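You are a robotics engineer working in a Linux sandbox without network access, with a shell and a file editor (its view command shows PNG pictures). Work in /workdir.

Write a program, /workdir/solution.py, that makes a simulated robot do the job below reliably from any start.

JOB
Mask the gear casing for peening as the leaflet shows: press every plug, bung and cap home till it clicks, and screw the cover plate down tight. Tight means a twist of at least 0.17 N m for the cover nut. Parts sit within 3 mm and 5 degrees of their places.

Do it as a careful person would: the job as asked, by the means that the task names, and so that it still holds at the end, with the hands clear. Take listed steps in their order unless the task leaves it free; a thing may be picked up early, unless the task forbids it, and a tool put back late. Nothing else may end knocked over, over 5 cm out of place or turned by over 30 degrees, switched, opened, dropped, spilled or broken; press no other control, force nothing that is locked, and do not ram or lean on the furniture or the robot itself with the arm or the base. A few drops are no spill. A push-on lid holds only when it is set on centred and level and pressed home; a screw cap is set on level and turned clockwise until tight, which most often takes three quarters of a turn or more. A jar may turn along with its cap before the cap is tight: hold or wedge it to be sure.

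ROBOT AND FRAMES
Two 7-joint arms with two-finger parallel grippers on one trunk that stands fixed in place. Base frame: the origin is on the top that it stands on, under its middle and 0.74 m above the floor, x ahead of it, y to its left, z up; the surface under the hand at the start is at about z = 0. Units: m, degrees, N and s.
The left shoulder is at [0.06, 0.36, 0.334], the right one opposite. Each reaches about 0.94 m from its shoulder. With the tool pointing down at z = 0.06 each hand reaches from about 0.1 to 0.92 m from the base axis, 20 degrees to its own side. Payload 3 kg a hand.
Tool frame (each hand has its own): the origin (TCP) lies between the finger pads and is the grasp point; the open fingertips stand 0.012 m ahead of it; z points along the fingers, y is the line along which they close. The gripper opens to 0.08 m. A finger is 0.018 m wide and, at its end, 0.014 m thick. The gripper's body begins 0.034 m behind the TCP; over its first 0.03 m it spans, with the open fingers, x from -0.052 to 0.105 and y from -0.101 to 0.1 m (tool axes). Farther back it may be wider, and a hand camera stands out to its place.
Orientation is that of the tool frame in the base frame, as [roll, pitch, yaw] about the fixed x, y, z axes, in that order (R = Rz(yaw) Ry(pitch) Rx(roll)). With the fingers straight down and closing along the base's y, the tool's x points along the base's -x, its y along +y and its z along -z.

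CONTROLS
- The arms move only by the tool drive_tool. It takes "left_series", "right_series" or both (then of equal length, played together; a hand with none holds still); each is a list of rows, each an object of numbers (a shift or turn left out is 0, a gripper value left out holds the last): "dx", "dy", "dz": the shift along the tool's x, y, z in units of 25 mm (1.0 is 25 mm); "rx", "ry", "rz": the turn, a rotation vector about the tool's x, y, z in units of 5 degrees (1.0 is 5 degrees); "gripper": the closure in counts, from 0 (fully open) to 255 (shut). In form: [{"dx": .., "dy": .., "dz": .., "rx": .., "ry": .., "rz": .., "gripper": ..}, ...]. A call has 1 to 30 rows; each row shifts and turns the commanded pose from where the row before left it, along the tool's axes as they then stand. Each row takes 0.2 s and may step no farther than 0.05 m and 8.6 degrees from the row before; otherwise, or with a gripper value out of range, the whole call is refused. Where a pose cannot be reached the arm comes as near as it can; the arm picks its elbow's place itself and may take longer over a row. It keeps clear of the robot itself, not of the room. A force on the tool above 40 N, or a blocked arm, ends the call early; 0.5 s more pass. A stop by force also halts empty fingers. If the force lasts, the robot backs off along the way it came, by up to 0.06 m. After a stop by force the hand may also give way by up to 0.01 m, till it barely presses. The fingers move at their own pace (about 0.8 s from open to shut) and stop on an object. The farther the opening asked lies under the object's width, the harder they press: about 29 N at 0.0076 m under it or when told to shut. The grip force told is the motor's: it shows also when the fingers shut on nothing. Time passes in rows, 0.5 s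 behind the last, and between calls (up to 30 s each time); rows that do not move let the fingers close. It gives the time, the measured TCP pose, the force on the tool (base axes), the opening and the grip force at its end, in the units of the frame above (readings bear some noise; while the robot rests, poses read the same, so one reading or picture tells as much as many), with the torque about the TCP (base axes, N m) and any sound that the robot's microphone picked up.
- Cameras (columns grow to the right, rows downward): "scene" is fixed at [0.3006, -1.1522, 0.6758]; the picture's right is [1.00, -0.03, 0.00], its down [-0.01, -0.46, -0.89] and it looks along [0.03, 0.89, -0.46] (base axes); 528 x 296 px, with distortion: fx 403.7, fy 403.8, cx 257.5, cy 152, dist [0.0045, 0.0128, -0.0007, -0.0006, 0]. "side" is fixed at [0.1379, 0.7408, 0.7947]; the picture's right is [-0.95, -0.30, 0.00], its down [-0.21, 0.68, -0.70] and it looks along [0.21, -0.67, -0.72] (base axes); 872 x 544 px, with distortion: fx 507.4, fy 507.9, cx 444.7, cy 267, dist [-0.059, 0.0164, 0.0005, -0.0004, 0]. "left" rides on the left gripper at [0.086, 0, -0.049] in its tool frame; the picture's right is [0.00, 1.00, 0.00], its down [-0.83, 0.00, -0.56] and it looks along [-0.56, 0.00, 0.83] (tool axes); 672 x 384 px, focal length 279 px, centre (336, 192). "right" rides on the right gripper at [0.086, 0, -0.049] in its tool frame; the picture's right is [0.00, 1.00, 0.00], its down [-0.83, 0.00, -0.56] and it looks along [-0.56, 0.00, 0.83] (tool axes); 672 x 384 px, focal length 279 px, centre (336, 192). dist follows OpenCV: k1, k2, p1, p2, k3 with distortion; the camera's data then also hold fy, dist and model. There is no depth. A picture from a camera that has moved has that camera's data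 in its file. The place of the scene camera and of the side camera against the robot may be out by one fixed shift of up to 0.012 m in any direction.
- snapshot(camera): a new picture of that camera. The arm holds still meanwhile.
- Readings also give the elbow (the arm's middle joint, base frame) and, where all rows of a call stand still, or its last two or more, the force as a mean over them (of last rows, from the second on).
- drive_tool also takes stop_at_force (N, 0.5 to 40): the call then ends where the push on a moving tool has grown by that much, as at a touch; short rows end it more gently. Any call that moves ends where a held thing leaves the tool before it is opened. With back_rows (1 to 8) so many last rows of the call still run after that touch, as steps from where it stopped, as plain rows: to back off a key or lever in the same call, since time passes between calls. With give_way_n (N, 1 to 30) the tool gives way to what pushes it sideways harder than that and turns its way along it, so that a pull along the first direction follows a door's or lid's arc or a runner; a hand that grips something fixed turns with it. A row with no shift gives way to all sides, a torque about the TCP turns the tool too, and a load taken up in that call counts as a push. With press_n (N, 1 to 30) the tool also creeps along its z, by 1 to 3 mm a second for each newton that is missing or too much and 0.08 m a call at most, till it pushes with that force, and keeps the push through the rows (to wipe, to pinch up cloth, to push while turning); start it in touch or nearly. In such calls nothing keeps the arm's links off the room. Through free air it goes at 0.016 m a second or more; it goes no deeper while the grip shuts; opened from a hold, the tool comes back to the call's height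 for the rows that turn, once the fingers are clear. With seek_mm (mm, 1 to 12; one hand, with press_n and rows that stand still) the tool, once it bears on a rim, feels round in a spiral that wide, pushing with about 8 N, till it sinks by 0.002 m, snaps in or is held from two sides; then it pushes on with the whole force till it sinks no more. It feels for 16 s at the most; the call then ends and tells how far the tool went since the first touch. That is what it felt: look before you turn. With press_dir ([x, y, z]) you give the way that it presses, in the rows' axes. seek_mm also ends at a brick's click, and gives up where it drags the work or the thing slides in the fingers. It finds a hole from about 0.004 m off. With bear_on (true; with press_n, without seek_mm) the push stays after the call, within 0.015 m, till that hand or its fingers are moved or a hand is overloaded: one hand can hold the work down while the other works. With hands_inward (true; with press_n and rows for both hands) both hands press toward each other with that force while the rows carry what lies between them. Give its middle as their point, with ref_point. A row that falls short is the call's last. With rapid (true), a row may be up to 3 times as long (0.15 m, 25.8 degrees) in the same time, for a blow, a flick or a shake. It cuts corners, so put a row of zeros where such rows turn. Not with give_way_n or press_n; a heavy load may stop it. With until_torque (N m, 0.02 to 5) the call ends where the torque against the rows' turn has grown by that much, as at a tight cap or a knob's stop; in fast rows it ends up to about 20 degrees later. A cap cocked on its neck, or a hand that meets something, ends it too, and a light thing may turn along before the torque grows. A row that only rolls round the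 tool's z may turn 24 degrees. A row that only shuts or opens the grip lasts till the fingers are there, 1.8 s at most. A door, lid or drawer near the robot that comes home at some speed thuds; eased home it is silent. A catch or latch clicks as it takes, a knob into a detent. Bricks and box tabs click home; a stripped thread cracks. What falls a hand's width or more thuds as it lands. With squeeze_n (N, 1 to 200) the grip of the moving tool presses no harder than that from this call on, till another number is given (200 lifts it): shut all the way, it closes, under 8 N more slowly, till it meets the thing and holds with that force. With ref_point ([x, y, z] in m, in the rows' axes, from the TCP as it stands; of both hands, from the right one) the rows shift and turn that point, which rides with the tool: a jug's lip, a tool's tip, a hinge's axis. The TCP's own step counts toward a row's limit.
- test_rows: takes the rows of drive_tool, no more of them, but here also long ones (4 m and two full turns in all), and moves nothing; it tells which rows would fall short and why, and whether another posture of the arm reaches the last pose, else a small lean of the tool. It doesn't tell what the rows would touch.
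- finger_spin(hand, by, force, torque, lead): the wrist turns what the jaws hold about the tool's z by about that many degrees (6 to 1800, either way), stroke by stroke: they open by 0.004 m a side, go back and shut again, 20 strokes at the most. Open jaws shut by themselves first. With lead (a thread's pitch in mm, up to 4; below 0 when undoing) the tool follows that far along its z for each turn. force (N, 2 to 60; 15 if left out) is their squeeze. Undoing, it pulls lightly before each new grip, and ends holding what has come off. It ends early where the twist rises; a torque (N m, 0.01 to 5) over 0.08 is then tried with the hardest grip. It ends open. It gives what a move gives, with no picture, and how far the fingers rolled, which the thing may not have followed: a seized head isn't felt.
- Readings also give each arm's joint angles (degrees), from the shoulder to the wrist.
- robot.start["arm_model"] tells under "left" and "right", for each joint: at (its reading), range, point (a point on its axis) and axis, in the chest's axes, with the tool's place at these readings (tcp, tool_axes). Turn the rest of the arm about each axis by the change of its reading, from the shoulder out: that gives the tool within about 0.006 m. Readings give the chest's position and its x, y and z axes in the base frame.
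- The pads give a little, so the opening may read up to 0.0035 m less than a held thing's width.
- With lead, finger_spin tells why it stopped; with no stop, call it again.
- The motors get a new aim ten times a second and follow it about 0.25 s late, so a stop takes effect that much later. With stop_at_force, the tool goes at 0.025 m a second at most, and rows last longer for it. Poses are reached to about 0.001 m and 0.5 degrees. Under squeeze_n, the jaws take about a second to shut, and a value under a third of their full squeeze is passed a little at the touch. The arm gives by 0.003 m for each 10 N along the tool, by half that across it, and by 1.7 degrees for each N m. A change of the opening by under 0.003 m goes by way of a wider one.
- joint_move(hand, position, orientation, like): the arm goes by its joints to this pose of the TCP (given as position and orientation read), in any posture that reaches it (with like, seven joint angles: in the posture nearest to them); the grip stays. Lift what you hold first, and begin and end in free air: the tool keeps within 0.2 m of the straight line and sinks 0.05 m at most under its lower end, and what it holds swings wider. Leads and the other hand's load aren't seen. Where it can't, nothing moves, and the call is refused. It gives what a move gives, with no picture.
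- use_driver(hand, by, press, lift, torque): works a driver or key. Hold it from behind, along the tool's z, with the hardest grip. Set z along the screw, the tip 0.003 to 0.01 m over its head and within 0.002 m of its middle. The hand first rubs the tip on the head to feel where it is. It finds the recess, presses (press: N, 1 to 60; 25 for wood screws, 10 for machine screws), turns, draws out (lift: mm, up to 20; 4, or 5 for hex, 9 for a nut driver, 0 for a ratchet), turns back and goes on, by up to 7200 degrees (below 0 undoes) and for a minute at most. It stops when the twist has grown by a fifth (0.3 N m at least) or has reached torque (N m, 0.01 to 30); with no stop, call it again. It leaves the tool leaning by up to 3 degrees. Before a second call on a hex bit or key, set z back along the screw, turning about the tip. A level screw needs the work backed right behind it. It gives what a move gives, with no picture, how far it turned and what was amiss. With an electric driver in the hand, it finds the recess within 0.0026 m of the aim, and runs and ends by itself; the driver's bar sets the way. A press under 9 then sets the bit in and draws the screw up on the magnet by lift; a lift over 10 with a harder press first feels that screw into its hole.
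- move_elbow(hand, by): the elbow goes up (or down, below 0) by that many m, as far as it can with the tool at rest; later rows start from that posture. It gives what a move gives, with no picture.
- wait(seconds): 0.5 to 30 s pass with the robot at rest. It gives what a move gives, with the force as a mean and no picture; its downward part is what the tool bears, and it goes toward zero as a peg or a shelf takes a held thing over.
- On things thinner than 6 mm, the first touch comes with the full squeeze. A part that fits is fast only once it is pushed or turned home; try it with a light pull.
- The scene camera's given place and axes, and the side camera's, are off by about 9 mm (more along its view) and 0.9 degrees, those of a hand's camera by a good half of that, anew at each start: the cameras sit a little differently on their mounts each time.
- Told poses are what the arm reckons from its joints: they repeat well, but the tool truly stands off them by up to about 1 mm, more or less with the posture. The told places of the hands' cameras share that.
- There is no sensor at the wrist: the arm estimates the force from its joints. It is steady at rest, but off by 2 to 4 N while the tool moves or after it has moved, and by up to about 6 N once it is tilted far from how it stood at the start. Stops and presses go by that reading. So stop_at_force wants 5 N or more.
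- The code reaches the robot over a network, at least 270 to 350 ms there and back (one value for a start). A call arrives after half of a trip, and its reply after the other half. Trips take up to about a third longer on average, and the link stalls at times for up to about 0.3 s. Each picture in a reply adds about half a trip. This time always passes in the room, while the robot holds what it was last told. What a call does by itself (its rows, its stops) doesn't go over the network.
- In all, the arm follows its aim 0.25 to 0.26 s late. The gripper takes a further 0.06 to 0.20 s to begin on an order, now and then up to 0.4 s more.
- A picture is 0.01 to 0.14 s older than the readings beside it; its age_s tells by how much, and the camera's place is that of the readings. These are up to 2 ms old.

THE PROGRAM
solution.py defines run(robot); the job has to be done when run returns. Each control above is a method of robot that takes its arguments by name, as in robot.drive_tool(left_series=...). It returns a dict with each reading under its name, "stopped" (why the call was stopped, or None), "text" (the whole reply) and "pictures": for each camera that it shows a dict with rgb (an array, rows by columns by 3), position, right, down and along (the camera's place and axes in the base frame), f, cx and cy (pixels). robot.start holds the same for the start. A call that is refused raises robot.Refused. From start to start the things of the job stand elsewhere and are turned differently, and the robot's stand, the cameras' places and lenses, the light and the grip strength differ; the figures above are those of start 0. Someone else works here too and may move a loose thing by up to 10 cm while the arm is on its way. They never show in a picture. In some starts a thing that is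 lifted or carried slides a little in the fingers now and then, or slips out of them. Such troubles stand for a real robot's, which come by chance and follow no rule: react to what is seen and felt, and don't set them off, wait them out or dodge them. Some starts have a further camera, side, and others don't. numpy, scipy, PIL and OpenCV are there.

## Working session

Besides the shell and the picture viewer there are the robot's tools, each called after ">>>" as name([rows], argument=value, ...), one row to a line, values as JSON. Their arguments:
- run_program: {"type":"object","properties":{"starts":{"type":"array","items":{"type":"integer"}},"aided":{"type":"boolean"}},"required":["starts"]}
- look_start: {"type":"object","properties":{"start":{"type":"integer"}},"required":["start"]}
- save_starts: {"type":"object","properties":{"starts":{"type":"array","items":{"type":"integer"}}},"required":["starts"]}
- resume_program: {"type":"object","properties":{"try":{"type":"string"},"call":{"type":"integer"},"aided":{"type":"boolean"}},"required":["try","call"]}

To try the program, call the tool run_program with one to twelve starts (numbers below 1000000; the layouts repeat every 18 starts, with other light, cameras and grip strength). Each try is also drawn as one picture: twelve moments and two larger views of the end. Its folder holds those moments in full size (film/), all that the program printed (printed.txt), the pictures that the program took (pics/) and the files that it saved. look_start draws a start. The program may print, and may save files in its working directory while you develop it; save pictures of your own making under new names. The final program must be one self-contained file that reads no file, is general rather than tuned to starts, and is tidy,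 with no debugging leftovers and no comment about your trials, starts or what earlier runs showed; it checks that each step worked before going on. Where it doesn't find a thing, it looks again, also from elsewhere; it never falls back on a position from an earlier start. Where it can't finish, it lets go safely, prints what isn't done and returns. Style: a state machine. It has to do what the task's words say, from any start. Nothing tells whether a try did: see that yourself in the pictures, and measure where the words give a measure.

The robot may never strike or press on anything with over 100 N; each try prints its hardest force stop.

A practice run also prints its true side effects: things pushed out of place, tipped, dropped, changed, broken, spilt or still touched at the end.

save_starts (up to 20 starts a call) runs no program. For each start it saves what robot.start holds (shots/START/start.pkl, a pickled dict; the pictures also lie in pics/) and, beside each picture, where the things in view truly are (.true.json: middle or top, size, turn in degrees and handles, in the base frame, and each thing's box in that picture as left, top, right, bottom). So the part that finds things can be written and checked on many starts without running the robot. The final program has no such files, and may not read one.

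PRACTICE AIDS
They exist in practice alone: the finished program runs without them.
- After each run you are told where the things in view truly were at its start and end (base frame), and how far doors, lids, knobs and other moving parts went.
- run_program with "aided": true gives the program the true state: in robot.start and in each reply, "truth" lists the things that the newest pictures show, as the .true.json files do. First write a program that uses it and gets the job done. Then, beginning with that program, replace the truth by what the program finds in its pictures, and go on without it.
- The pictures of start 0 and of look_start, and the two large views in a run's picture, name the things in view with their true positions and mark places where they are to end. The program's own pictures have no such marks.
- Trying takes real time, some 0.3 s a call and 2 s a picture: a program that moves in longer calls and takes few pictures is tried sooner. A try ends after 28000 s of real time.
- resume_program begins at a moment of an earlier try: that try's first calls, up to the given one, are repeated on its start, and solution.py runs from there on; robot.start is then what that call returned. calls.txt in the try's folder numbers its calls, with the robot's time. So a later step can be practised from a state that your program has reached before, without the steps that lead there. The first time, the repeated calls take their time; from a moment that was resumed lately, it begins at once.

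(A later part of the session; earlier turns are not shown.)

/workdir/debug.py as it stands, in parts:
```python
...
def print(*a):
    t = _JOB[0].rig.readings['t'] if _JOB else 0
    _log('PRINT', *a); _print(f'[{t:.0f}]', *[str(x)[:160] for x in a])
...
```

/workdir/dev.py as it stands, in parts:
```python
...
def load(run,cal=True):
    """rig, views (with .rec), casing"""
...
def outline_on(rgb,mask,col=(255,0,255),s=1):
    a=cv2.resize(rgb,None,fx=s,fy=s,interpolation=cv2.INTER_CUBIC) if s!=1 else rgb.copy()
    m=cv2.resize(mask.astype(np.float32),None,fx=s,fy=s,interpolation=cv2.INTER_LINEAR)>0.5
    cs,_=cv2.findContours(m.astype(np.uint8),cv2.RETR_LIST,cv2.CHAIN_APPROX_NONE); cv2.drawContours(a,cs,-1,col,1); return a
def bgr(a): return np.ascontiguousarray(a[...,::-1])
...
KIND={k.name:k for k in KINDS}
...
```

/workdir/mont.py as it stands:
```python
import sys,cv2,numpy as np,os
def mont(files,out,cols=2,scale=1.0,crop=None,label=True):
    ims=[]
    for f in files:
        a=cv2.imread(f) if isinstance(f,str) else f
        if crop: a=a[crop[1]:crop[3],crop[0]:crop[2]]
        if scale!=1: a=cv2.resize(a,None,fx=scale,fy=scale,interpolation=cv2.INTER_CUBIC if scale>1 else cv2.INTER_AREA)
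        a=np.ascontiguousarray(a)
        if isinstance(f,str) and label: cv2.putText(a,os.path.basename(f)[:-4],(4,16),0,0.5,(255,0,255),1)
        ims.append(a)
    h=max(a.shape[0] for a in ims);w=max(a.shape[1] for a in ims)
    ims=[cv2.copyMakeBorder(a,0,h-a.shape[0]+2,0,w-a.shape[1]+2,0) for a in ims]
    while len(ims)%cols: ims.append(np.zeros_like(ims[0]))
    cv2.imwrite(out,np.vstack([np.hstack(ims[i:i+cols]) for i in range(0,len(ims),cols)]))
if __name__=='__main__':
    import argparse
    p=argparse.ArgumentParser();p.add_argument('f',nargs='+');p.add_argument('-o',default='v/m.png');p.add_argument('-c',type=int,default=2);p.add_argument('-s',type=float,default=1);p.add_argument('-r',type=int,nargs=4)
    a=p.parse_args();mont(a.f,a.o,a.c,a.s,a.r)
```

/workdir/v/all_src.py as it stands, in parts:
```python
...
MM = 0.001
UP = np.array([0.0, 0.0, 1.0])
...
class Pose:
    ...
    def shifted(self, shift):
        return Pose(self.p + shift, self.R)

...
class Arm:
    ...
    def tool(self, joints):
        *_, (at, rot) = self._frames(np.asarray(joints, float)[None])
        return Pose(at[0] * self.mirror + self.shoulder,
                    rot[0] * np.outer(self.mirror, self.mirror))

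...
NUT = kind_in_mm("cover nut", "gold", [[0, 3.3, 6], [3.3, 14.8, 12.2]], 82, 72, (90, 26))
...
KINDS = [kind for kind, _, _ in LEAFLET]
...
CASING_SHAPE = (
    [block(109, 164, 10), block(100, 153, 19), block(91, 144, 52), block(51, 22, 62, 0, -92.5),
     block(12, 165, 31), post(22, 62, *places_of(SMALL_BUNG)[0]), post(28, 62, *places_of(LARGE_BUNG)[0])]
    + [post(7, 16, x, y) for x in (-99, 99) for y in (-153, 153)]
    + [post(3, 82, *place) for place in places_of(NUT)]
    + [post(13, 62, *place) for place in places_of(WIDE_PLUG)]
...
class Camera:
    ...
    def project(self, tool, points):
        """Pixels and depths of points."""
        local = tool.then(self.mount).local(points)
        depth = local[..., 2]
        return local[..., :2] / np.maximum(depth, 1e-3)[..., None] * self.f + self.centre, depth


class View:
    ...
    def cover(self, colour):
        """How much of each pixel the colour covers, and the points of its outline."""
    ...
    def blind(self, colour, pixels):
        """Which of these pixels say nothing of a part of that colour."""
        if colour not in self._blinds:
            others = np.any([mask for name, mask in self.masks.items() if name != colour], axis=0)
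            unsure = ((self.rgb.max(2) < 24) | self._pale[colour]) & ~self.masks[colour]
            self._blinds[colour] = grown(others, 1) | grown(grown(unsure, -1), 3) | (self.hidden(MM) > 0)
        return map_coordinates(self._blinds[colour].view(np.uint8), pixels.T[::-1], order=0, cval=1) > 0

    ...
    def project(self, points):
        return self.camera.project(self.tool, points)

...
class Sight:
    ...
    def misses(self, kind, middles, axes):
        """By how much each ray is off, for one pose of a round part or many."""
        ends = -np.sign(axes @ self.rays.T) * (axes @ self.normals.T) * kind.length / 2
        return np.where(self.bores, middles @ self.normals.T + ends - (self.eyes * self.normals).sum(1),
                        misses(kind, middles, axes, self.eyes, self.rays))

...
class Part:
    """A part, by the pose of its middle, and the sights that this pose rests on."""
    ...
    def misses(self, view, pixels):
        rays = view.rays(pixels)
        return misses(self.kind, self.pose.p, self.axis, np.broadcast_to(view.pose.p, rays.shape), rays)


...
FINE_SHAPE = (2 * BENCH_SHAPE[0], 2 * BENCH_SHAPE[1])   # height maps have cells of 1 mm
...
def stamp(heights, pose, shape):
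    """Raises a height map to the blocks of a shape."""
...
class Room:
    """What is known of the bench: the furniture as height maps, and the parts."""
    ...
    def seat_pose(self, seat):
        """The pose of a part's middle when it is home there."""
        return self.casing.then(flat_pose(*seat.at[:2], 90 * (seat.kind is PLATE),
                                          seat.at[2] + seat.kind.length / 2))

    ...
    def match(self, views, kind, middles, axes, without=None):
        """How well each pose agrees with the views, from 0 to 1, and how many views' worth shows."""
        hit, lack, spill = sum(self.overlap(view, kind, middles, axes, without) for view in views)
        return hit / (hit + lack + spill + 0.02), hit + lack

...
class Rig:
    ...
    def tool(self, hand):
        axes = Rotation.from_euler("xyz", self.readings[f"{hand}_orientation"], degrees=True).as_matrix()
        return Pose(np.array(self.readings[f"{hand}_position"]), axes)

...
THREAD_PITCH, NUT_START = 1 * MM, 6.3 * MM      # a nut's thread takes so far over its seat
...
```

```bash
cd /workdir; cat src/h_rig.py src/g_plan.py
```

```text
# ------------------------------------------------------------------ moving

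ROW_NAMES = ("dx", "dy", "dz", "rx", "ry", "rz")
ROW_TIME, ROW_SHIFT, ROW_TURN, MOST_ROWS = 0.2, 25 * MM, 5.0, 30
FULL_OPENING = 80 * MM
CONTACT_SPEED, CAREFUL_SPEED, FREE_SPEED = 0.008, 0.025, 0.15


class Halted(Exception):
    """A move was refused, found no way, or was stopped by something."""


def closure(opening):
    """A row that only moves the fingers."""
    return {"gripper": round(255 * (1 - np.clip(opening / FULL_OPENING, 0, 1)))}


def step_of(row):
    """The shift and turn that a row stands for."""
    values = np.array([row.get(name, 0.0) for name in ROW_NAMES])
    return Pose(values[:3] * ROW_SHIFT, from_rotvec(np.radians(values[3:] * ROW_TURN)))


def rows_between(start, end, speed, opening=None):
    """Rows along the straight line between two poses."""
    shift, spin = (end.p - start.p) @ start.R, to_rotvec(start.R.T @ end.R)
    count = int(np.ceil(max(np.linalg.norm(shift) / (speed * ROW_TIME), np.degrees(np.linalg.norm(spin)) / 7) - 0.01))
    fingers = {} if opening is None else closure(opening)
    return [dict(zip(ROW_NAMES, np.r_[shift @ from_rotvec(spin * row / count) / ROW_SHIFT / count,
                                      np.degrees(spin) / ROW_TURN / count].tolist()), **fingers)
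            for row in range(count)]


def twist(degrees, lead=0.0):
    """Rows that turn the tool clockwise about its z, while it follows a thread of that lead."""
    count = int(abs(degrees) / 23) + 1
    return [{"rz": degrees / count / ROW_TURN, "dz": degrees / count / 360 * lead / ROW_SHIFT}] * count


class Rig:
    """The robot: its readings, its hand cameras and its moves."""

    def __init__(self, robot):
        self.robot, self.readings = robot, dict(robot.start)
        chest = np.array(robot.start["chest position"])
        self.arms = {hand: Arm(hand, robot.start["arm_model"][hand], chest) for hand in HANDS}
        self.cameras = {hand: Camera(hand, robot.start["pictures"][hand], self.tool(hand)) for hand in HANDS}
        self.aims = {hand: self.tool(hand) for hand in HANDS}      # the commanded poses, from which rows start
        self.clicked = False                                       # a part has clicked home, and not out again

    def call(self, control, **arguments):
        try:
            reply = getattr(self.robot, control)(**arguments)
        except self.robot.Refused as refusal:
            raise Halted(str(refusal)) from None
        self.readings.update(reply)
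        for sound in re.findall("snap|pop", " ".join(re.findall("heard:.*", reply["text"]))):
            self.clicked = sound == "snap"
        return reply

    def tool(self, hand):
        axes = Rotation.from_euler("xyz", self.readings[f"{hand}_orientation"], degrees=True).as_matrix()
        return Pose(np.array(self.readings[f"{hand}_position"]), axes)

    def opening(self, hand):
        return self.readings[f"{hand}_gripper_width"]

    @property
    def joints(self):
        return {hand: np.array(self.readings[f"{hand}_joint angles"]) for hand in HANDS}

    def view(self, hand, picture):
        """A picture that was taken at the present readings."""
        camera, balls = self.cameras[hand], [MAST_BALLS]
        for name, arm in self.arms.items():
            links = np.c_[arm.balls(self.joints[name])[0], BALL_RADIUS]
            balls += [arm.foot, links[:WRIST.start] if name == hand else links]
        tool = Pose(self.tool(hand).p, axes_of(picture) @ camera.told.R.T)
        return View(camera, tool, self.opening(hand), picture["rgb"], np.vstack(balls))

    def look(self, hand):
        return self.view(hand, self.call("snapshot", camera=hand)["pictures"][hand])

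    def drive(self, hand, rows, **options):
        """Plays rows till they end or are stopped; gives why they were stopped, or None."""
        for first in range(0, len(rows), MOST_ROWS):
            some = rows[first:first + MOST_ROWS]
            stopped = self.call("drive_tool", **{f"{hand}_series": some}, **options)["stopped"]
            self.aims[hand] = reduce(Pose.then, map(step_of, some), self.aims[hand])
            if stopped or "press_n" in options or self.lag(hand) > 15 * MM:
                self.aims[hand] = self.tool(hand)
                return stopped
        return None

    def lag(self, hand):
        return np.linalg.norm(self.tool(hand).p - self.aims[hand].p)

    def glide(self, hand, pose, opening=None):
        """Moves straight to a pose through free air, while the fingers go to that opening."""
        stopped = self.drive(hand, rows_between(self.aims[hand], pose, FREE_SPEED, opening) + [{}])
        if stopped or np.linalg.norm(self.tool(hand).p - pose.p) > 5 * MM:
            raise Halted(stopped or "the hand fell short")

    def lower(self, hand, pose, slow_over, force, opening=None):
        """Moves over a pose and straight down to it, slowly at the end; a push of that force ends it."""
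        drop = max(self.aims[hand].p[2] - pose.p[2] - 4 * MM, 0)
        over, near = pose.shifted(UP * drop), pose.shifted(UP * min(slow_over, drop))
        rows = (rows_between(self.aims[hand], over, CAREFUL_SPEED if drop > slow_over else CONTACT_SPEED, opening)
                + rows_between(over, near, CAREFUL_SPEED) + rows_between(near, pose, CONTACT_SPEED))
        self.drive(hand, rows + [{}], stop_at_force=force)

    def lift(self, hand, height, opening=None, then=None):
        """Sets the fingers to an opening, moves straight up to a height, and on to a point."""
        aim = self.aims[hand]
        top = aim.shifted(UP * max(height - aim.p[2], 0))
        rows = ([] if opening is None else [closure(opening)]) + rows_between(aim, top, FREE_SPEED)
        if then is not None:
            rows += rows_between(top, Pose(then, top.R), FREE_SPEED)
        if rows:
            self.drive(hand, rows + [{}])

    def travel(self, hand, goal, space):
        """Brings an arm into a posture by a way that is clear of the room and of the robot."""
        start = self.joints[hand]
        if abs(start - goal).max() < 3:
            return
        route = space.route(hand, start, goal, self.joints[other_hand(hand)])
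        if route is None:
            raise Halted("there is no clear way")
        for stop in route:
            self._swing(hand, stop)

    def _swing(self, hand, joints, halvings=2):
        """A straight move of the joints; one that is refused is tried in halves."""
        pose = self.arms[hand].tool(joints)
        try:
            reply = self.call("joint_move", hand=hand, position=pose.p.tolist(), like=joints.tolist(),
                              orientation=Rotation.from_matrix(pose.R).as_euler("xyz", degrees=True).tolist())
        except Halted:
            if not halvings:
                raise
            for stop in ((self.joints[hand] + joints) / 2, joints):
                self._swing(hand, stop, halvings - 1)
        else:
            self.aims[hand] = self.tool(hand) if reply["stopped"] else pose
            if reply["stopped"]:
                raise Halted(reply["stopped"])


# --------------------------------------------------------------- planning

TRAVEL_HEIGHTS = (0.15, 0.21, 0.28)
LOOK_HEIGHT = 0.05          # how far over its goal the hand stops to look
PARKED = np.array([-140.0, 9, 86, 120, -9, 58, -20])      # the shoulder is turned to leave room by the foot
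COLUMN, WRIST, PALM = slice(0, 7), slice(16, None), slice(25, None)   # groups of the arm's balls
STROKE_START = {"left": 85, "right": -175}     # of the last joint, for screwing
SPACE_CELL = 10 * MM
PAD_HALF = np.array([8.5, 1, 11.5]) * MM
# Where on the pads a pinched point may lie, and what it costs to have it near their edge.
PAD_SPOTS = MM * np.array([[x, 0, z] for x in (-7, -3.5, 0, 3.5, 7) for z in np.arange(-5, 10.1, 1.25)])
PAD_COSTS = ((PAD_SPOTS / PAD_HALF) ** 4).sum(1) * 2
# From tight to roomy: play round the fingers and under them, round the body and under it,
# and how much wider than the part the fingers open (mm); then the cost of having no more room.
# The first is only for fetching a part out of a tight corner.
PLAYS = ((0, 0.0, 2, 0, 6, 7.0), (0, 0.7, 4, 2, 8, 2.5), (2, 0.9, 5, 3, 10, 0.8), (3, 1.1, 7, 6, 14, 0.3),
         (6, 1.3, 10, 10, 18, 0.0))
BODY_SKIN = np.vstack([box_skin(low, high, 7 * MM) for low, high in HAND_BOXES])


def gaps(balls, radii, others, other_radii):
    """For each posture, the least gap between two sets of balls."""
    apart = np.linalg.norm(balls[:, :, None] - others[..., None, :, :], axis=-1)
    return (apart - radii[:, None] - other_radii).min((1, 2))


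@lru_cache
def finger_skin(shut, wide):
    """Points round the space that the fingers sweep between two openings."""
    slices = []
    for z in np.arange(12, -38, -2) * MM:
        half, inner, outer = (np.interp(-z, -FINGER_SHAPE[:, 0], column) for column in FINGER_SHAPE.T[1:])
        points = box_skin(np.array([-half, shut / 2 + inner, z - MM]), np.array([half, wide / 2 + outer, z]), 2 * MM)
        rim = (abs(points[:, 0]) == half) | np.isin(points[:, 1], (points[:, 1].min(), points[:, 1].max()))
        slices.append(points[(points[:, 2] == z) & (rim | (not slices))])
    return np.vstack([np.vstack(slices) * [1, side, 1] for side in (-1, 1)])


def span_of(kind, tool, breadth=PAD_HALF[0] + 2 * MM):
    """How wide the part is between the fingers, for a pose of the tool in its frame."""
    x, y, z = tool.local(skin_of(kind)).T
    return 2 * abs(y[(abs(x) < breadth) & (z < 14.5 * MM)]).max()


@dataclass
class Grip:
    """A way to hold a part: the tool's pose in the part's frame."""
    cost: float
    tilt: float
    tool: Pose


@lru_cache
def grips_of(kind):
    """The grips on a part's handle, the best first: straight, centred and along much of it."""
    low, high, _ = kind.handle - kind.length / 2
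    line = np.outer(np.arange(low + MM / 4, high, MM / 2), UP)
    facing, grips = flat_pose(0, 0, 90 * (kind is PLATE)), []
    for tilt, side, rise in product(range(-70, 71, 7), np.arange(-12, 13, 1.5), np.arange(7.6, 30, 1.5)):
        tool = facing.then(Pose(np.array([side * MM, 0, low + rise * MM]), pointing_down(0, tilt)))
        held = (abs(tool.local(line)) < PAD_HALF).all(1).sum() / 2
        if held > 5 and (kind is PLATE or span_of(kind, tool) < kind.width + MM):
            grips.append(Grip((tilt / 55) ** 2 + 0.6 * bool(tilt) + abs(side) / 10 + 14 / held, tilt, tool))
    return sorted(grips, key=lambda grip: grip.cost)


def pinches_of(part):
    """Orientations in which the fingers can close on a part where it lies, with their costs, the best first."""
    options = []
    for yaw, tilt, roll in product(range(0, 360, 10), range(-40, 66, 5), (0, -5, 5, -10, 10, -15, 15)):
        axes = pointing_down(yaw) @ turn(0, roll) @ turn(1, tilt)
        skew = (2.5 * np.degrees(np.arccos(min(abs(axes[:, 1] @ part.pose.R[:, 0]), 1))) if part.kind is PLATE
                else abs(90 - angle_between(axes[:, 1], part.axis)) * (2.5 if part.tilt < 45 else 1))
        if skew < 46 or part.kind is not PLATE and part.tilt > 45:
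            askew = min(skew / 22, 2 + abs(90 - skew) / 60)      # end to end holds too
            options.append(((tilt / 55) ** 2 + askew ** 2 + abs(roll) / 20, tilt, axes))
    return sorted(options, key=lambda option: option[0])


def anchors_of(kind):
    """Points within a part on which the pads can close."""
    if kind is PLATE:
        return MM * np.array([[0, y, 2.5] for y in range(-40, 41, 10)])
    return np.outer(np.linspace(-1, 1, 6) * (kind.length / 2 - 3.5 * MM), UP)


def spins_of(kind):
    """The turns about a part's axis in which it can be gripped."""
    return turn(2, (0, 180) if kind is PLATE else np.arange(0, 360, 15))


@dataclass
class Stance:
    """Where a hand works, how wide it opens there, and the posture above it from which it comes down."""
    cost: float
    tool: Pose
    opening: float
    above: np.ndarray


@dataclass
class Plan:
    """How one part gets to a seat, or to a free spot if there is no seat."""
    cost: float
    hand: str
    part: Part
    seat: Seat
    target: Pose
    pick: Stance
    place: Stance


class Space:
    """The free space of the arms, over a height map; the arm that doesn't work stands parked."""

    def __init__(self, arms, heights):
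        self.arms, self.heights = arms, heights
        step = round(SPACE_CELL / MM)
        coarse = heights.reshape(heights.shape[0] // step, step, -1, step).max((1, 3))
        self.distance = distance_transform_edt(np.arange(0, 0.7, SPACE_CELL) > coarse[..., None], SPACE_CELL)

    def clearance(self, hand, joints, other=PARKED, travelling=True):
        """For each posture, how much more room it leaves than it must.

        The hand itself counts only in travel; at work, the planner fits its true shape in.
        """
        arm, second = self.arms[hand], self.arms[other_hand(hand)]
        balls = arm.balls(joints)
        cells = (balls - np.r_[BENCH[0] + SPACE_CELL / 2, 0]) / SPACE_CELL
        room = map_coordinates(self.distance, cells.transpose(2, 0, 1), order=1, mode="nearest") - BALL_RADIUS
        room[:, PALM] = np.minimum(room, balls[..., 2] - BALL_RADIUS - 0.05)[:, PALM] - 0.015
        moving = slice(8, None if travelling else PALM.start)
        fixed = np.vstack([arm.foot, MAST_BALLS, second.foot])
        for each in (arm, second):
            beside = np.linalg.norm(balls[..., :2] - each.shoulder[:2], axis=-1) - FOOT_RADIUS
            room = np.minimum(room, np.hypot(np.maximum(beside, 0), np.maximum(balls[..., 2] - FOOT_TOP, 0)) - BALL_RADIUS)
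        return np.min([room[:, moving].min(1) - 0.014,
                       gaps(balls[:, moving], BALL_RADIUS[moving], fixed[:, :3], fixed[:, 3]) - 0.021,
                       gaps(balls[:, 8:], BALL_RADIUS[8:], second.balls(other)[0], BALL_RADIUS) - 0.027,
                       gaps(balls[:, WRIST], BALL_RADIUS[WRIST], balls[:, COLUMN], BALL_RADIUS[COLUMN]) - 0.021], 0)

    def posture(self, hand, tool, near, exits=None):
        """The easiest posture for a pose and its cost, or None.

        With exits, it is the posture at one of those points from which the hand can come down to the pose.
        """
        arm = self.arms[hand]
        low, margin = arm.postures(tool)
        low, margin = low[margin > 5], margin[margin > 5]
        efforts = ((low[:, 2] / 80) ** 2 + (low[:, 4] / 90) ** 2 + np.maximum(20 - margin, 0) / 10
                   + np.maximum(25 - abs(low[:, 5]), 0) / 15 + np.maximum(100 - low[:, 3], 0) / 50)
        for point in (exits or [tool.p]) if len(low) else ():
            high, margin = arm.postures(Pose(point, tool.R))
            high = high[margin > 5]
            changes = np.linalg.norm(high[:, None] - low, axis=2)
            follows, change = changes.argmin(1), changes.min(1)
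            costs = efforts[follows] + change / 100 + abs(high - near).max(1) / 400
            order = [i for i in costs.argsort() if change[i] < 50]
            for some in (order[:8], order[8::2]):
                spare = self.clearance(hand, low[follows[some]], travelling=False) if some else np.zeros(0)
                if (spare > 0).any():
                    spare = np.minimum(spare, self.clearance(hand, high[some]))
                    totals = np.where(spare > 0, costs[some] + np.maximum(0.025 - spare, 0) / 0.02, np.inf)
                    if totals.min() < np.inf:
                        return high[some[totals.argmin()]], totals.min()
        return None, np.inf

    def route(self, hand, start, goal, other):
        """Postures that lead from one to another by straight moves of the joints, or None."""
        least = min(0.0, *self.clearance(hand, np.array([start, goal]), other)) - 0.004

        def free(a, b):
            way = np.linspace(a, b, int(abs(a - b).max() / 3) + 2)
            return all(self.clearance(hand, some, other).min() > least for some in (way[::5], way))

        if free(start, goal):
            return [goal]
        arm, random = self.arms[hand], np.random.default_rng(0)
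        for spread in (6, 12, 24, 40):
            stops = start + np.outer(random.random(120), goal - start) + random.normal(0, spread, (120, 7))
            stops = np.clip(stops, arm.low + 8, arm.high - 8)
            stops = stops[self.clearance(hand, stops, other) > 0.015]
            stops = sorted(stops, key=lambda stop: np.linalg.norm(stop - start) + np.linalg.norm(stop - goal))[:30]
            firsts = [stop for stop in stops if free(start, stop)]
            lasts = [stop for stop in stops if free(stop, goal)]
            for first, last in sorted(product(firsts, lasts), key=lambda pair: np.linalg.norm(pair[0] - pair[1]))[:40]:
                if free(first, last):
                    return [first, goal] if first is last else [first, last, goal]
        return None

    def viewpoints(self, point, joints):
        """A hand, and two of its postures from which its camera sees a point from different sides."""
        options = []
        for hand in HANDS:
            found = []
            for yaw, height in product(range(0, 360, 30), TRAVEL_HEIGHTS):
                back = 0.6 * (height - point[2]) - 0.06
                tool = Pose(np.r_[point[:2], height] - turn(2, yaw)[:, 0] * back, pointing_down(yaw))
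                posture, cost = self.posture(hand, tool, joints[hand])
                found.append((cost + 10 * height, yaw, posture))
            options += [(a[0] + b[0] + 2 * abs(np.cos(np.radians(a[1] - b[1]))), hand, [a[2], b[2]])
                        for a, b in combinations(found, 2) if a[1] != b[1]]
        cost, hand, postures = min(options, key=lambda option: option[0])
        return hand, postures if cost < np.inf else []


class Planner:
    """Chooses hand, grip and postures for one part; it shuns stances that have failed."""

    def __init__(self, space, room, part, joints, failed):
        self.space, self.room, self.part, self.joints, self.failed = space, room, part, joints, failed
        heights = room.heights(without=part)
        stamp(heights, flat_pose(0, 0, 0), MAST_SHAPE)
        for arm in space.arms.values():
            stamp(heights, flat_pose(*arm.shoulder[:2], 0), FOOT_SHAPE)
        self.widened = [heights]
        for shape in (cv2.MORPH_RECT, cv2.MORPH_CROSS) * 5:
            self.widened.append(cv2.dilate(self.widened[-1], cv2.getStructuringElement(shape, (3, 3))))
        self._postures = {}

    def play(self, positions, rotations, width):
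        """For poses of the tool, which of PLAYS it has on its way straight down; else -1."""
        levels, alive = np.full(len(positions), -1), np.nonzero(rotations[:, 2, 2] < -0.3)[0]
        for level, (beside, under, around, below, wider, _) in enumerate(PLAYS):
            fingers = finger_skin(self.part.kind.width, width + wider * MM)
            for stride, (skin, play, drop) in product((23, 1), ((fingers, beside, under), (BODY_SKIN, around, below))):
                if not len(alive):
                    return levels
                points = skin[::stride] @ rotations[alive].transpose(0, 2, 1) + positions[alive, None]
                alive = alive[(points[..., 2] - self.widened[play][cells_of(points)]).min(1) > drop * MM]
            levels[alive] = level
        return levels

    def exits(self, tool, outward):
        """Points at which the hand may leave a pose: straight up, or slanting away from an arm's foot."""
        points = [np.r_[tool.p[:2], height] for height in TRAVEL_HEIGHTS]
        for point in (points[0] + outward * way for way in (0.05, 0.1) if outward.any()):
            line = np.linspace(tool.p + UP * LOOK_HEIGHT, point, 5) - UP * 0.025
            if (self.play(line, np.array([tool.R] * 5), self.part.kind.width) > 0).all():
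                points.append(point)
        return points

    def stance(self, hand, tool, level, width):
        """The stance at a pose that has that play. Postures are shared among poses near each other."""
        outward = min(((tool.p - arm.shoulder) * [1, 1, 0] for arm in self.space.arms.values()), key=np.linalg.norm)
        cramped = np.linalg.norm(outward) < 0.22
        key = (hand, *np.rint(tool.p / (0.008 if cramped else 0.04)), *np.rint(tool.R.ravel() * 20))
        if key not in self._postures:
            exits = self.exits(tool, unit(outward) * cramped)
            self._postures[key] = self.space.posture(hand, tool, self.joints[hand], exits)
        above, effort = self._postures[key]
        *_, wider, cost = PLAYS[level]
        cost += 3 * sum(other == hand and np.linalg.norm(pose.p - tool.p) < 0.02
                        and turn_between(pose.R, tool.R) < 20 for other, pose in self.failed) ** 2
        return Stance(cost + effort, tool, min(width + wider * MM, FULL_OPENING), above)

    def stances(self, hands, pose, grip, like=None):
        """For each hand that has one, its best stance with that grip on the part at a pose.

        If `like` is given, only stances that are turned about as that pose count.
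        """
        frames, width = pose.R @ spins_of(self.part.kind), self.part.kind.width
        if like is not None:
            frames = frames[turn_between(frames @ grip.tool.R, like.R) < 17]
        positions, rotations = frames @ grip.tool.p + pose.p, frames @ grip.tool.R
        levels, best = self.play(positions, rotations, width), {}
        for hand, spin in product(hands, np.argsort(-levels, kind="stable")[:(levels > 0).sum()]):
            bound = best[hand].cost if hand in best else np.inf
            if PLAYS[levels[spin]][-1] + 0.25 < bound:
                stance = self.stance(hand, Pose(positions[spin], rotations[spin]), levels[spin], width)
                if stance.cost < bound:
                    best[hand] = stance
        return best

    def to_seat(self, pose, hands=HANDS, like=None):
        """The best plan to bring the part from a pose to a free seat, or None."""
        best, enough, tried = None, np.inf, Counter()
        for grip in grips_of(self.part.kind):
            if grip.cost > enough:
                break
            hopeful = tried[grip.tilt] < 6 and abs(angle_between(pose.R[:, 2], UP) - abs(grip.tilt)) < 62
            picks = self.stances(hands, pose, grip, like) if hopeful else {}
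            tried[grip.tilt] += bool(picks)
            for _, seat, target in self.free_seats:
                bound = best.cost - grip.cost - 0.25 if best else np.inf
                able = [hand for hand in picks if picks[hand].cost < bound]
                for hand, place in (self.stances(able, target, grip) if able else {}).items():
                    cost = grip.cost + picks[hand].cost + place.cost
                    if not best or cost < best.cost:
                        best = Plan(cost, hand, self.part, seat, target, picks[hand], place)
                        enough = (grip.cost + cost - 1.2) / 2
        return best

    def pinch(self, hands, axes):
        """For each hand that has one, its best stance for a pinch in that orientation."""
        part, options = self.part, []
        for anchor in anchors_of(part.kind):
            tool = Pose(part.pose.place(anchor), axes)
            width = 2 * MM * np.ceil(span_of(part.kind, part.pose.inverse().then(tool), 16 * MM) / (2 * MM))
            positions = tool.place(-PAD_SPOTS)
            levels = self.play(positions, np.broadcast_to(axes, (len(positions), 3, 3)), width)
            costs = PAD_COSTS + np.linalg.norm(anchor) / part.kind.length
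            options += [(costs[i] + PLAYS[levels[i]][-1], costs[i], positions[i], levels[i], width)
                        for i in np.nonzero(levels >= 0)[0]]
        best = {}
        for hand, (_, cost, position, level, width) in product(hands, sorted(options, key=lambda o: o[0])[:24]):
            stance = None if hand in best else self.stance(hand, Pose(position, axes), level, width)
            if stance and stance.cost < np.inf:
                best[hand] = replace(stance, cost=stance.cost + cost)
        return best

    def to_free_spot(self, hands=HANDS, like=None):
        """The best plan to pinch the part in any way and put it on a free spot, or None."""
        return self.pinch_to(self.resting_poses, hands, like) or self.pinch_to(self.tumbling_poses, hands, like)

    def pinch_to(self, targets, hands, like):
        best, enough, tried = None, np.inf, Counter()
        for cost, tilt, axes in pinches_of(self.part):
            if cost > enough:
                break
            if tried[tilt] > 2 or like is not None and turn_between(axes, like.R) > 17:
                continue
            for hand, pick in self.pinch(hands, axes).items():
                tried[tilt] += 1
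                plan = self.put_down(hand, squared(pick.tool.inverse().then(self.part.pose), self.part.kind), targets)
                if plan and (not best or cost + pick.cost + plan.cost < best.cost):
                    best = replace(plan, cost=cost + pick.cost + plan.cost, pick=pick)
                    enough = cost + (pick.cost + plan.cost - 1.5) / 2
        return best

    def put_down(self, hand, held, targets):
        """The best plan to bring the part, held like that, to one of the targets (cost, seat, pose); or None."""
        grip, best = Grip(0, 0, held.inverse()), None
        for cost, seat, target in targets:
            place = None if best and cost + 0.5 > best.cost else self.stances([hand], target, grip).get(hand)
            if place and (not best or cost + place.cost < best.cost):
                best = Plan(cost + place.cost, hand, self.part, seat, target, None, place)
        return best

    def to_screw(self, seat):
        """A plan to grip the nut on this seat from straight above, at the start of a stroke; or None."""
        plans = []
        for hand, yaw in product(HANDS, range(0, 360, 10)):
            tool = Pose(self.part.pose.p + UP * (16 * MM - NUT.length / 2), pointing_down(yaw))
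            stance = self.stance(hand, tool, 2, NUT.width)
            if stance.cost < np.inf:
                cost = stance.cost + abs(stance.above[6] - STROKE_START[hand]) / 30
                plans.append(Plan(cost, hand, self.part, seat, self.room.seat_pose(seat), stance, stance))
        return min(plans, key=lambda plan: plan.cost, default=None)

    def to_press(self, seat):
        """A plan to set the shut fingers on top of the part on this seat, from straight above; or None."""
        grip = Grip(0, 0, Pose(UP * (self.part.kind.length / 2 + FINGER_SHAPE[0, 0]), TOOL_DOWN))
        return min((Plan(stance.cost + abs(stance.above - self.joints[hand]).max() / 40, hand, self.part, seat,
                         self.part.pose, stance, stance)
                    for hand, stance in self.stances(HANDS, self.part.pose, grip).items()),
                   key=lambda plan: plan.cost, default=None)

    @cached_property
    def free_seats(self):
        return [(0, seat, self.room.seat_pose(seat)) for seat in self.room.seats
                if seat.kind is self.part.kind and not seat.filled]

    @cached_property
    def free_spots(self):
        """An open stretch of the mat before each arm."""
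        taken = (self.widened[0][::10, ::10] > 0) | self.room.barred[::10, ::10]
        open_by = np.minimum(distance_transform_edt(~taken) * 10 * MM, 0.11).ravel()
        spots = BENCH[0] + np.indices(taken.shape).reshape(2, -1).T * 10 * MM
        return [spots[np.argmax(open_by - 0.25 * np.hypot(spots[:, 0] - 0.42, (spots[:, 1] - 0.25 * arm.side) / 2))]
                for arm in self.space.arms.values()]

    def over(self, spot, axis, height):
        return pose_along([*spot, lowest_of(self.part.kind, axis) + height], axis)

    @cached_property
    def resting_poses(self):
        """Targets in which the part rests on a free spot, by what it costs to go on from there."""
        kind, targets = self.part.kind, []
        for spot, axis in product(self.free_spots, resting_axes(kind)[:9 if kind.lying and self.part.tilt > 45 else 1]):
            target = self.over(spot, axis, 0.5 * MM)
            onward = self.to_seat(target)
            targets.append((onward.cost if onward else 25, target))
        least = min(cost for cost, _ in targets)
        return sorted(((cost - least, None, target) for cost, target in targets), key=lambda target: target[0])

    @cached_property
    def tumbling_poses(self):
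        """Targets just over a free spot from which the part settles by itself; upside down comes last."""
        return [(height / 2 + 12 * (tilts[0] > 110), None, self.over(spot, turn(2, yaw) @ turn(1, tilt)[:, 2], height * MM))
                for tilts, height in product(((100, 70, 40, 10), (135, 165)), (3, 8, 14))
                for tilt, spot, yaw in product(tilts, self.free_spots, range(0, 360, 45))]
```

```bash
cd /workdir; sed -n 779,815p runs/025_start52/log.txt | cut -c1-230 | sed 's/ e \[[^]]*\]//'; tail -30 runs/025_start52/log.txt | cut -c1-200; ls runs/025_start52; cat debug.py
```

```text
  plan right stud cap [182.7   9.7  10.9] t1 -> [410.5  82.3  67. ] cost 4.0 2.2 1.0 th0 o0.0 z15.1 w18 cpu 1.1
APPROACH stud cap
  468 t1024.7 joint r [182.6   9.6 149.8] q [ 60  -6  12 158   4  29  39] d0 F [ 0.6 -1.   1.7] g0.0/27 
  469 t1026.4 drive4 r [182.6   9.5  65. ] q [ 60  11  10 157  -6  14  45]  F [0.7 0.1 1.1] g33.0/0 
  470 snapshot right
  plan right stud cap [182.7   9.7  10.8] t0 -> [410.5  82.3  67. ] cost 4.1 2.3 1.0 th0 o0.0 z13.6 w18 cpu 0.6
    TRUE [183.  10.  11.] tilt 0 tool  est [182.7   9.7  10.8]
GRIP stud cap
  471 t1031.3 drive15 r [182.9   9.6  14.2] q [ 66  22   2 154 -12   4  51]  F [ 1.1 -1.2  1. ] g33.0/0 {'stop_at_force': 10}
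  472 t1032.7 drive1 r [182.9   9.6  14.2] q [ 66  22   2 154 -12   4  51]  F [ 1.3 -1.1  0.7] g14.4/36 
  473 t1034.8 drive6 r [182.5  10.1 150.5] q [ 58  -6  14 158   4  28  39]  F [-0.7 -1.5  0.2] g14.4/36 
  held [0.1 0.  3.4] lean -0.0 0.0  
    TRUE [182.  10. 147.] tilt 0 tool [0.5 0.1 3.5] est 
CARRY stud cap
  474 t1036.8 joint r [410.7  82.8 149.2] q [ 52  18   0 124   0  38  51] d2 F [ 0.1 -1.7  0.1] g14.4/37 
  475 t1038.3 drive3 r [410.7  82.4 102.7] q [ 51  24   0 124   0  32  51]  F [ 0.4 -1.4  0.2] g14.4/36 
  476 snapshot right
    in_hand True
  held [0.1 0.  3.4] lean -0.0 0.0 shift [0.5 0.1 0. ]
    TRUE [410.  82. 100.] tilt 0 tool [ 0.7 -0.4  2.7] est 
SET stud cap
  477 t1043.8 drive20 r [410.6  82.1  71.6] q [ 51  28   0 124   0  29  51]  F [-0.7 -1.9  3.5] g14.4/36 {'stop_at_force': 18} STOP 20 (right): the force on the tool changed by as much as was asked; the commande
    TRUE [410.  82.  68.] tilt 0 tool [ 0.6 -0.1  3.6] est 
RELEASE stud cap
  478 t1046.1 drive6 r [410.5  82.1 149.9] q [ 51  18   1 124   0  38  51]  F [ 1.8 -1.4 -0.1] g23.2/0  heard: snap
  479 snapshot right
    shows_at ('stud cap', np.True_)
    TRUE [410.  82.  69.] tilt 0 tool  est 
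CHOOSE 
PRESS stud cap
  480 t1048.3 drive3 r [410.5  82.1 104.1] q [ 51  23   1 124   0  32  52]  F [-0.2 -1.3  2. ] g0.0/26 
  481 t1051.5 drive11 r [410.5  82.9  91.9] q [ 51  25   1 124   0  31  52]  F [ 1.1 -2.9  4. ] g0.0/26 {'stop_at_force': 22} STOP 11 (right): the force on the tool changed by as much as was asked; the commanded po
  482 t1053.9 drive8 r [410.6  83.3  91.7] q [ 51  25   1 124   0  31  52]  F [-4.6 -8.6 24.8] g0.0/26 {'stop_at_force': 30}
  483 t1055.5 drive4 r [410.7  82.1 150.1] q [ 50  18   1 124   0  38  52]  F [ 0.9 -2.2  0.5] g0.0/26 
    TRUE [410.  82.  69.] tilt 0 tool  est 
CHOOSE 
  plan right stud cap [172.5 120.   10.9] t0 -> [269.9  82.4  67. ] cost 3.1 1.1 1.2 th0 o0.0 z13.6 w18 cpu 0.3
  599 t1308.1 drive3 l [267.2  -8.4 111.2] q [ 49   5  11 152  -3  22   3]  F [0.4 1.1 1. ] g0.0/27 e [ 0.  -0.2 -0.8] 
  600 t1311.1 drive11 l [267.9  -8.9  97.3] q [ 43   8  16 152  -7  20   6]  F [-2.7  2.9 18. ] g0.0/27 e [ 0.7 -0.7  6.2] {'stop_at_force': 22}
  601 t1312.7 drive4 l [267.   -8.2 150.3] q [ 42  -2  18 152   1  29   0]  F [0.4 1.  0. ] g0.0/27 e [-0.2  0.   0.3] 
    TRUE [267.  -8.  69.] tilt 0 tool  est 
CHOOSE 
INSPECT small plug
  602 t1314.6 joint l [346.3 111.4 200.3] q [ 41  -7   1 146  -3  59  -6] d2 F [ 0.5 -0.2 -0.1] g0.0/26 e [-0.3  0.3  0.3] 
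  604 snapshot left
  605 t1319.2 joint l [346.9 126.3 199.8] q [ 32 -16   2 158  27  44  63] d0 F [ 0.4 -1.8  1.2] g0.0/27 e [ 0.3 -0.1 -0.2] 
  607 snapshot left
    shows_at ('cover plate', np.True_)
    shows_at ('cover nut', np.True_)
    shows_at ('cover nut', np.True_)
    shows_at ('small bung', np.True_)
    shows_at ('large bung', np.True_)
    shows_at ('wide plug', np.True_)
    shows_at ('wide plug', np.True_)
    shows_at ('stud cap', np.True_)
    shows_at ('stud cap', np.True_)
    shows_at ('stud cap', np.True_)
    shows_at ('stud cap', np.True_)
    shows_at ('small plug', np.True_)
    shows_at ('small plug', np.True_)
    shows_at ('small plug', np.True_)
    shows_at ('small plug', np.True_)
    shows_at ('small plug', np.True_)
    shows_at ('small plug', np.True_)
FINISH small plug
  608 t1327.3 joint l [369.5 817.7 318. ] q [-139    7   84  120   -6   58  -22] d2 F [0.6 0.8 0.8] g0.0/27 e [-0.2  0.1 -0. ] 
PRINT The casing is masked.
cal.pkl
calls.txt
film
film.png
log.txt
pics
printed.txt
solution.py
start.pkl
views.pkl


# ======================= development harness (not part of the final program)
import pickle as _pickle, time as _time, traceback as _tb
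np.set_printoptions(suppress=True, precision=1, linewidth=200)
_L = []
_VIEWS = []
_JOB = []
def _log(*a):
    _L.append(' '.join(str(x) for x in a))
def _flush():
    open('log.txt', 'w').write('\n'.join(_L) + '\n')
    _pickle.dump(_VIEWS, open('views.pkl', 'wb'))
_print = print
def print(*a):
    t = _JOB[0].rig.readings['t'] if _JOB else 0
    _log('PRINT', *a); _print(f'[{t:.0f}]', *[str(x)[:160] for x in a])
_call = Rig.call
_N = [0]
def _mm(v): return np.array(v) * 1000
def _TGT(self, h, k, control):
    return np.array(k['position']) if control == 'joint_move' else self.aims[h].p if control != 'drive_tool' else reduce(Pose.then, map(step_of, k[h + '_series']), self.aims[h]).p
def _wrapcall(self, control, **k):
    h = k.get('hand') or k.get('camera') or ('left' if 'left_series' in k else 'right' if 'right_series' in k else None)
    try:
        r = _call(self, control, **k)
    except Halted as e:
        _log('   REFUSED', control, h, str(e)[:300]); raise
    _N[0] += 1
    if self.readings['t'] > (260 if _STOP else 2400): _print('WATCHDOG'); raise SystemError
    R = self.readings
    if control == 'snapshot':
        _VIEWS.append(dict(n=_N[0], hand=h, state=_JOB[1], picture={a: b for a, b in r['pictures'][h].items() if a != 'rgb'},
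                           readings={a: b for a, b in R.items() if a not in ('pictures', 'arm_model', 'text')}, part=_JOB[0].part and _JOB[0].part.kind.name, before=_JOB[0].held and (_JOB[0].held.p, _JOB[0].held.R)))
        _log(f'  {_N[0]} snapshot {h}')
    elif control != 'wait':
        extra = [l.replace('; the commanded pose is now the measured one', '').replace('stopped in row', 'STOP').replace(' hand)', ')').replace('tool went since the first touch', 'went')[:150] for l in r['text'].split('\n') if l and not l.startswith(('left_', 'right_', 'chest', 't:', 'left joints', 'right joints', 'stops so far'))]
        opts = {a: (round(b, 2) if isinstance(b, float) else b) for a, b in k.items() if a not in ('hand', 'position', 'orientation', 'like', 'left_series', 'right_series', 'press_dir')}
        n = len(k.get(h + '_series', [])) if h else 0
        drift = ''
        if control == 'joint_move': drift = 'd%.0f' % abs(np.array(k['like']) - R[h + '_joint angles']).max()
        _log(f"  {_N[0]} t{R['t']:.1f} {control[:5]}{n or ''} {h[0]}", _mm(R[h + '_position']), 'q', np.round(R[h + '_joint angles']).astype(int), drift,
             'F', np.array(R[h + '_ft_force']), 'g%.1f/%.0f' % (R[h + '_gripper_width'] * 1000, R[h + '_gripper_force']), 'e', _mm(R[h + '_position'] - _TGT(self, h, k, control)), opts or '', *extra)
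    return r
Rig.call = _wrapcall
def _wrapstate(name):
    f = getattr(Job, name)
    def g(self):
        _JOB[:] = [self, name]
        if name in _STOP: raise SystemError
        _log(name.upper(), self.part.kind.name if self.part and name not in ('choose', 'search') else '')
        t = _time.process_time(); s = f(self)
        if name in ('survey', 'search', 'examine'):
            _log('  casing', _mm(self.room.casing.p), round(heading(self.room.casing.R[:, 0]), 2))
            for p in self.room.loose:
                if name != 'examine' or np.linalg.norm(p.pose.p - self.part.pose.p) < 0.11:
                    _log('   ', p.kind.name, _mm(p.pose.p), 't%.0f n%d' % (p.tilt, len(p.sights)), '%.1f' % p.proof if p.proof else '')
        if name == 'survey':
            _pickle.dump(dict(casing=(self.room.casing.p, self.room.casing.R), mounts={h: (c.mount.p, c.mount.R) for h, c in self.rig.cameras.items()}), open('cal.pkl', 'wb'))
        if name in ('choose', 'approach') and self.plan and s in (State.APPROACH, State.GRIP):
            pl = self.plan; gr = pl.part.pose.inverse().then(pl.pick.tool)
            _log('  plan', pl.hand, pl.part.kind.name, _mm(pl.part.pose.p), 't%.0f' % pl.part.tilt, '->', _mm(pl.target.p), 'cost %.1f %.1f %.1f' % (pl.cost, pl.pick.cost, pl.place.cost),
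                 'th%.0f o%.1f z%.1f w%.0f' % (angle_between(-gr.R[:, 2], UP), np.hypot(*gr.p[:2]) * 1000, (gr.p[2] + pl.part.kind.length / 2) * 1000, (pl.pick.opening - pl.part.kind.width) * 1000), 'cpu %.1f' % (_time.process_time() - t))
        if name in ('grip', 'carry') and self.held is not None:
            _log('  held', _mm(self.held.p), 'lean %.1f %.1f' % (np.degrees(np.arctan2(self.held.R[0, 2], -self.held.R[2, 2])), np.degrees(self.held.R[1, 2])), 'shift' if name == 'carry' else '', _mm(self.shift) if name == 'carry' and self.plan.seat else '')
            if name == 'carry': _VIEWS[-1]['held'] = (self.part.kind.name, self.held.p, self.held.R)
        if name in ('grip', 'carry', 'set', 'release', 'press', 'tighten', 'approach') and self.rig.readings.get('truth'):
            T = self.rig.readings['truth']; T = T['things'] if isinstance(T, dict) else T
            tool = self.rig.tool(self.hand)
            c = [x for x in T if x['name'] == self.part.kind.name]
            if c:
                x = min(c, key=lambda x: np.linalg.norm(np.array(x['centre']) - (tool.p if self.held is not None else self.part.pose.p if name in ('approach', 'grip') else self.plan.target.p)))
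                _log('    TRUE', _mm(x['centre']), 'tilt', x.get('tilt'), 'tool', _mm(tool.local(x['centre'])) if self.held is not None else '', 'est', _mm(self.part.pose.p) if name == 'approach' else '')
        return s
    setattr(Job, name, g)
for _s in State:
    if _s is not State.DONE: _wrapstate(_s.name.lower())
def _spy(owner, name, fmt):
    f = getattr(owner, name) if owner else globals()[name]
    def g(*a, **k):
        r = f(*a, **k); _log('   ', name, fmt(a, r)); return r
    if owner: setattr(owner, name, g)
    else: globals()[name] = g
_spy(Job, 'stroke', lambda a, r: (round(r), a[2]))
_spy(None, 'calibrate', lambda a, r: r[1])
_spy(Room, 'in_hand', lambda a, r: r is not None)
_spy(Room, 'shows_at', lambda a, r: (a[2].name, r))
def run(robot):
    try:
        _pickle.dump({a: b for a, b in dict(robot.start).items() if a != 'truth'}, open('start.pkl', 'wb'))
        Job(robot).run()
    except SystemError:
        pass
    except Exception:
        _log(_tb.format_exc()); _print(_tb.format_exc()[-900:])
    finally:
        _flush()
        try:
            job = _JOB[0]; T = job.rig.readings.get('truth') or []; T = T['things'] if isinstance(T, dict) else T
            if T: _print('tilts', ' '.join('%s:%s' % (x['name'].replace(' ', '')[:7], x.get('tilt')) for x in T if (x.get('tilt') or 0) > 1))
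        except Exception:
            pass
```

```bash
cd /workdir; cp -r src v/src_ctx10; cat > t42.py <<'E'
# scores of shows_at in the views taken after release
from dev import *
import sys
out=[]
for run in sorted(os.path.basename(d) for d in glob.glob('runs/02[45]_start*'))[int(sys.argv[1])::2]:
    rig,V,casing=load(run)
    room=Room(); room.casing=casing; room.ground=np.zeros(FINE_SHAPE,np.float32); stamp(room.ground,casing,CASING_SHAPE); room.floor=cv2.morphologyEx(room.ground, cv2.MORPH_OPEN, np.ones((27, 27), np.uint8))
    for j,r in enumerate(V.recs):
        if r['state']=='release' and r['part']!='cover plate':
            v=V[j]; k=KIND[r['part']]
            seat=min((s for s in room.seats if s.kind is k),key=lambda s:np.linalg.norm((room.seat_pose(s).p-v.tool.p)[:2]))
            pose=room.seat_pose(seat).shifted(UP*NUT_START*(k is NUT))
            own=next((p for p in room.fitted if np.linalg.norm(p.pose.p-pose.p)<9*MM),None)
            sc,sh=room.match([v],k,pose.p[None],pose.R[None,:,2],own)
            if not own: room.fitted.append(Part(k,pose))
            out.append((round(sc[0],2),round(sh[0],2),run,j,k.name))
            V[j]=None
out.sort()
for o in out[:8]: print(*o)
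for k in KINDS[1:]: a=np.array([o[:2] for o in out if o[4]==k.name]); print(k.name,len(a),np.percentile(a[:,0],[0,10,50]),np.percentile(a[:,1],[0,10,50]))
E
export OMP_NUM_THREADS=1; (python3 t42.py 0 > v/o0.txt & python3 t42.py 1 > v/o1.txt; wait); cat v/o0.txt v/o1.txt
```

```text
0.0 0.0 024_start34 56 wide plug
0.0 0.0 024_start34 86 small plug
0.0 0.0 025_start46 55 wide plug
0.0 0.0 025_start52 91 wide plug
0.0 0.0 025_start52 110 small plug
0.63 0.58 025_start46 68 stud cap
0.7 0.63 024_start36 60 stud cap
0.71 0.58 025_start50 54 stud cap
cover nut 24 [0.85 0.89 0.92] [0.87 0.89 0.92]
small bung 12 [0.91 0.93 0.95] [0.95 0.97 0.99]
large bung 12 [0.95 0.95 0.96] [0.9  0.99 1.  ]
wide plug 24 [0.   0.26 0.92] [0.   0.17 0.88]
stud cap 48 [0.63 0.75 0.81] [0.35 0.58 0.64]
small plug 72 [0.   0.84 0.91] [0.   0.74 0.9 ]
0.31 0.66 024_start39 56 wide plug
0.57 0.79 025_start51 23 cover nut
0.67 0.62 024_start39 97 stud cap
0.73 0.62 025_start47 68 stud cap
0.73 0.67 025_start43 57 stud cap
0.74 0.57 025_start51 184 stud cap
0.75 0.63 024_start37 59 stud cap
0.75 0.63 024_start39 91 stud cap
cover nut 23 [0.57 0.86 0.93] [0.59 0.85 0.92]
small bung 12 [0.92 0.93 0.94] [0.95 0.98 0.99]
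large bung 12 [0.94 0.94 0.96] [1. 1. 1.]
wide plug 24 [0.31 0.85 0.92] [0.14 0.59 0.8 ]
stud cap 44 [0.67 0.75 0.82] [0.51 0.59 0.64]
small plug 66 [0.81 0.88 0.91] [0.59 0.79 0.89]
```

```bash
cd /workdir; cat > t43.py <<'E'
from dev import *
def crop(v,kind,pose,S=4,H=40):
    px=np.rint(v.project(pose.p)[0]).astype(int)
    yy,xx=np.indices(v.shade.shape); P=np.c_[xx.ravel(),yy.ravel()].astype(float)
    m=(Part(kind,pose).misses(v,P)<0).reshape(v.shade.shape)
    bl=v.blind(kind.colour,P).reshape(v.shade.shape)
    a=outline_on(bgr(v.rgb),m,s=S)
    b=np.zeros_like(v.rgb); b[bl]=(120,0,0); b[v.cover(kind.colour)[0]>0.5]+=np.uint8([0,200,200]); b=outline_on(cv2.resize(b,None,fx=S,fy=S,interpolation=cv2.INTER_NEAREST),cv2.resize(m.astype(np.float32),None,fx=S,fy=S)>0.5)
    f=lambda a:cv2.getRectSubPix(a,(2*H*S,2*H*S),(float(px[0]*S),float(px[1]*S)))
    return np.vstack([f(a),f(b)])
if __name__=='__main__':
  ims=[]
  for run,j in (('025_start46',68),('024_start36',60),('024_start39',97),('025_start51',23),('024_start39',56)):
    rig,V,casing=load(run); room=Room(); room.casing=casing
    v=V[j];k=KIND[V.recs[j]['part']]
    seat=min((s for s in room.seats if s.kind is k),key=lambda s:np.linalg.norm((room.seat_pose(s).p-v.tool.p)[:2]))
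    ims.append(crop(v,k,room.seat_pose(seat).shifted(UP*NUT_START*(k is NUT))))
  cv2.imwrite('v/a.png',np.hstack(ims))
E
python3 t43.py
```

```text
(no output)
```

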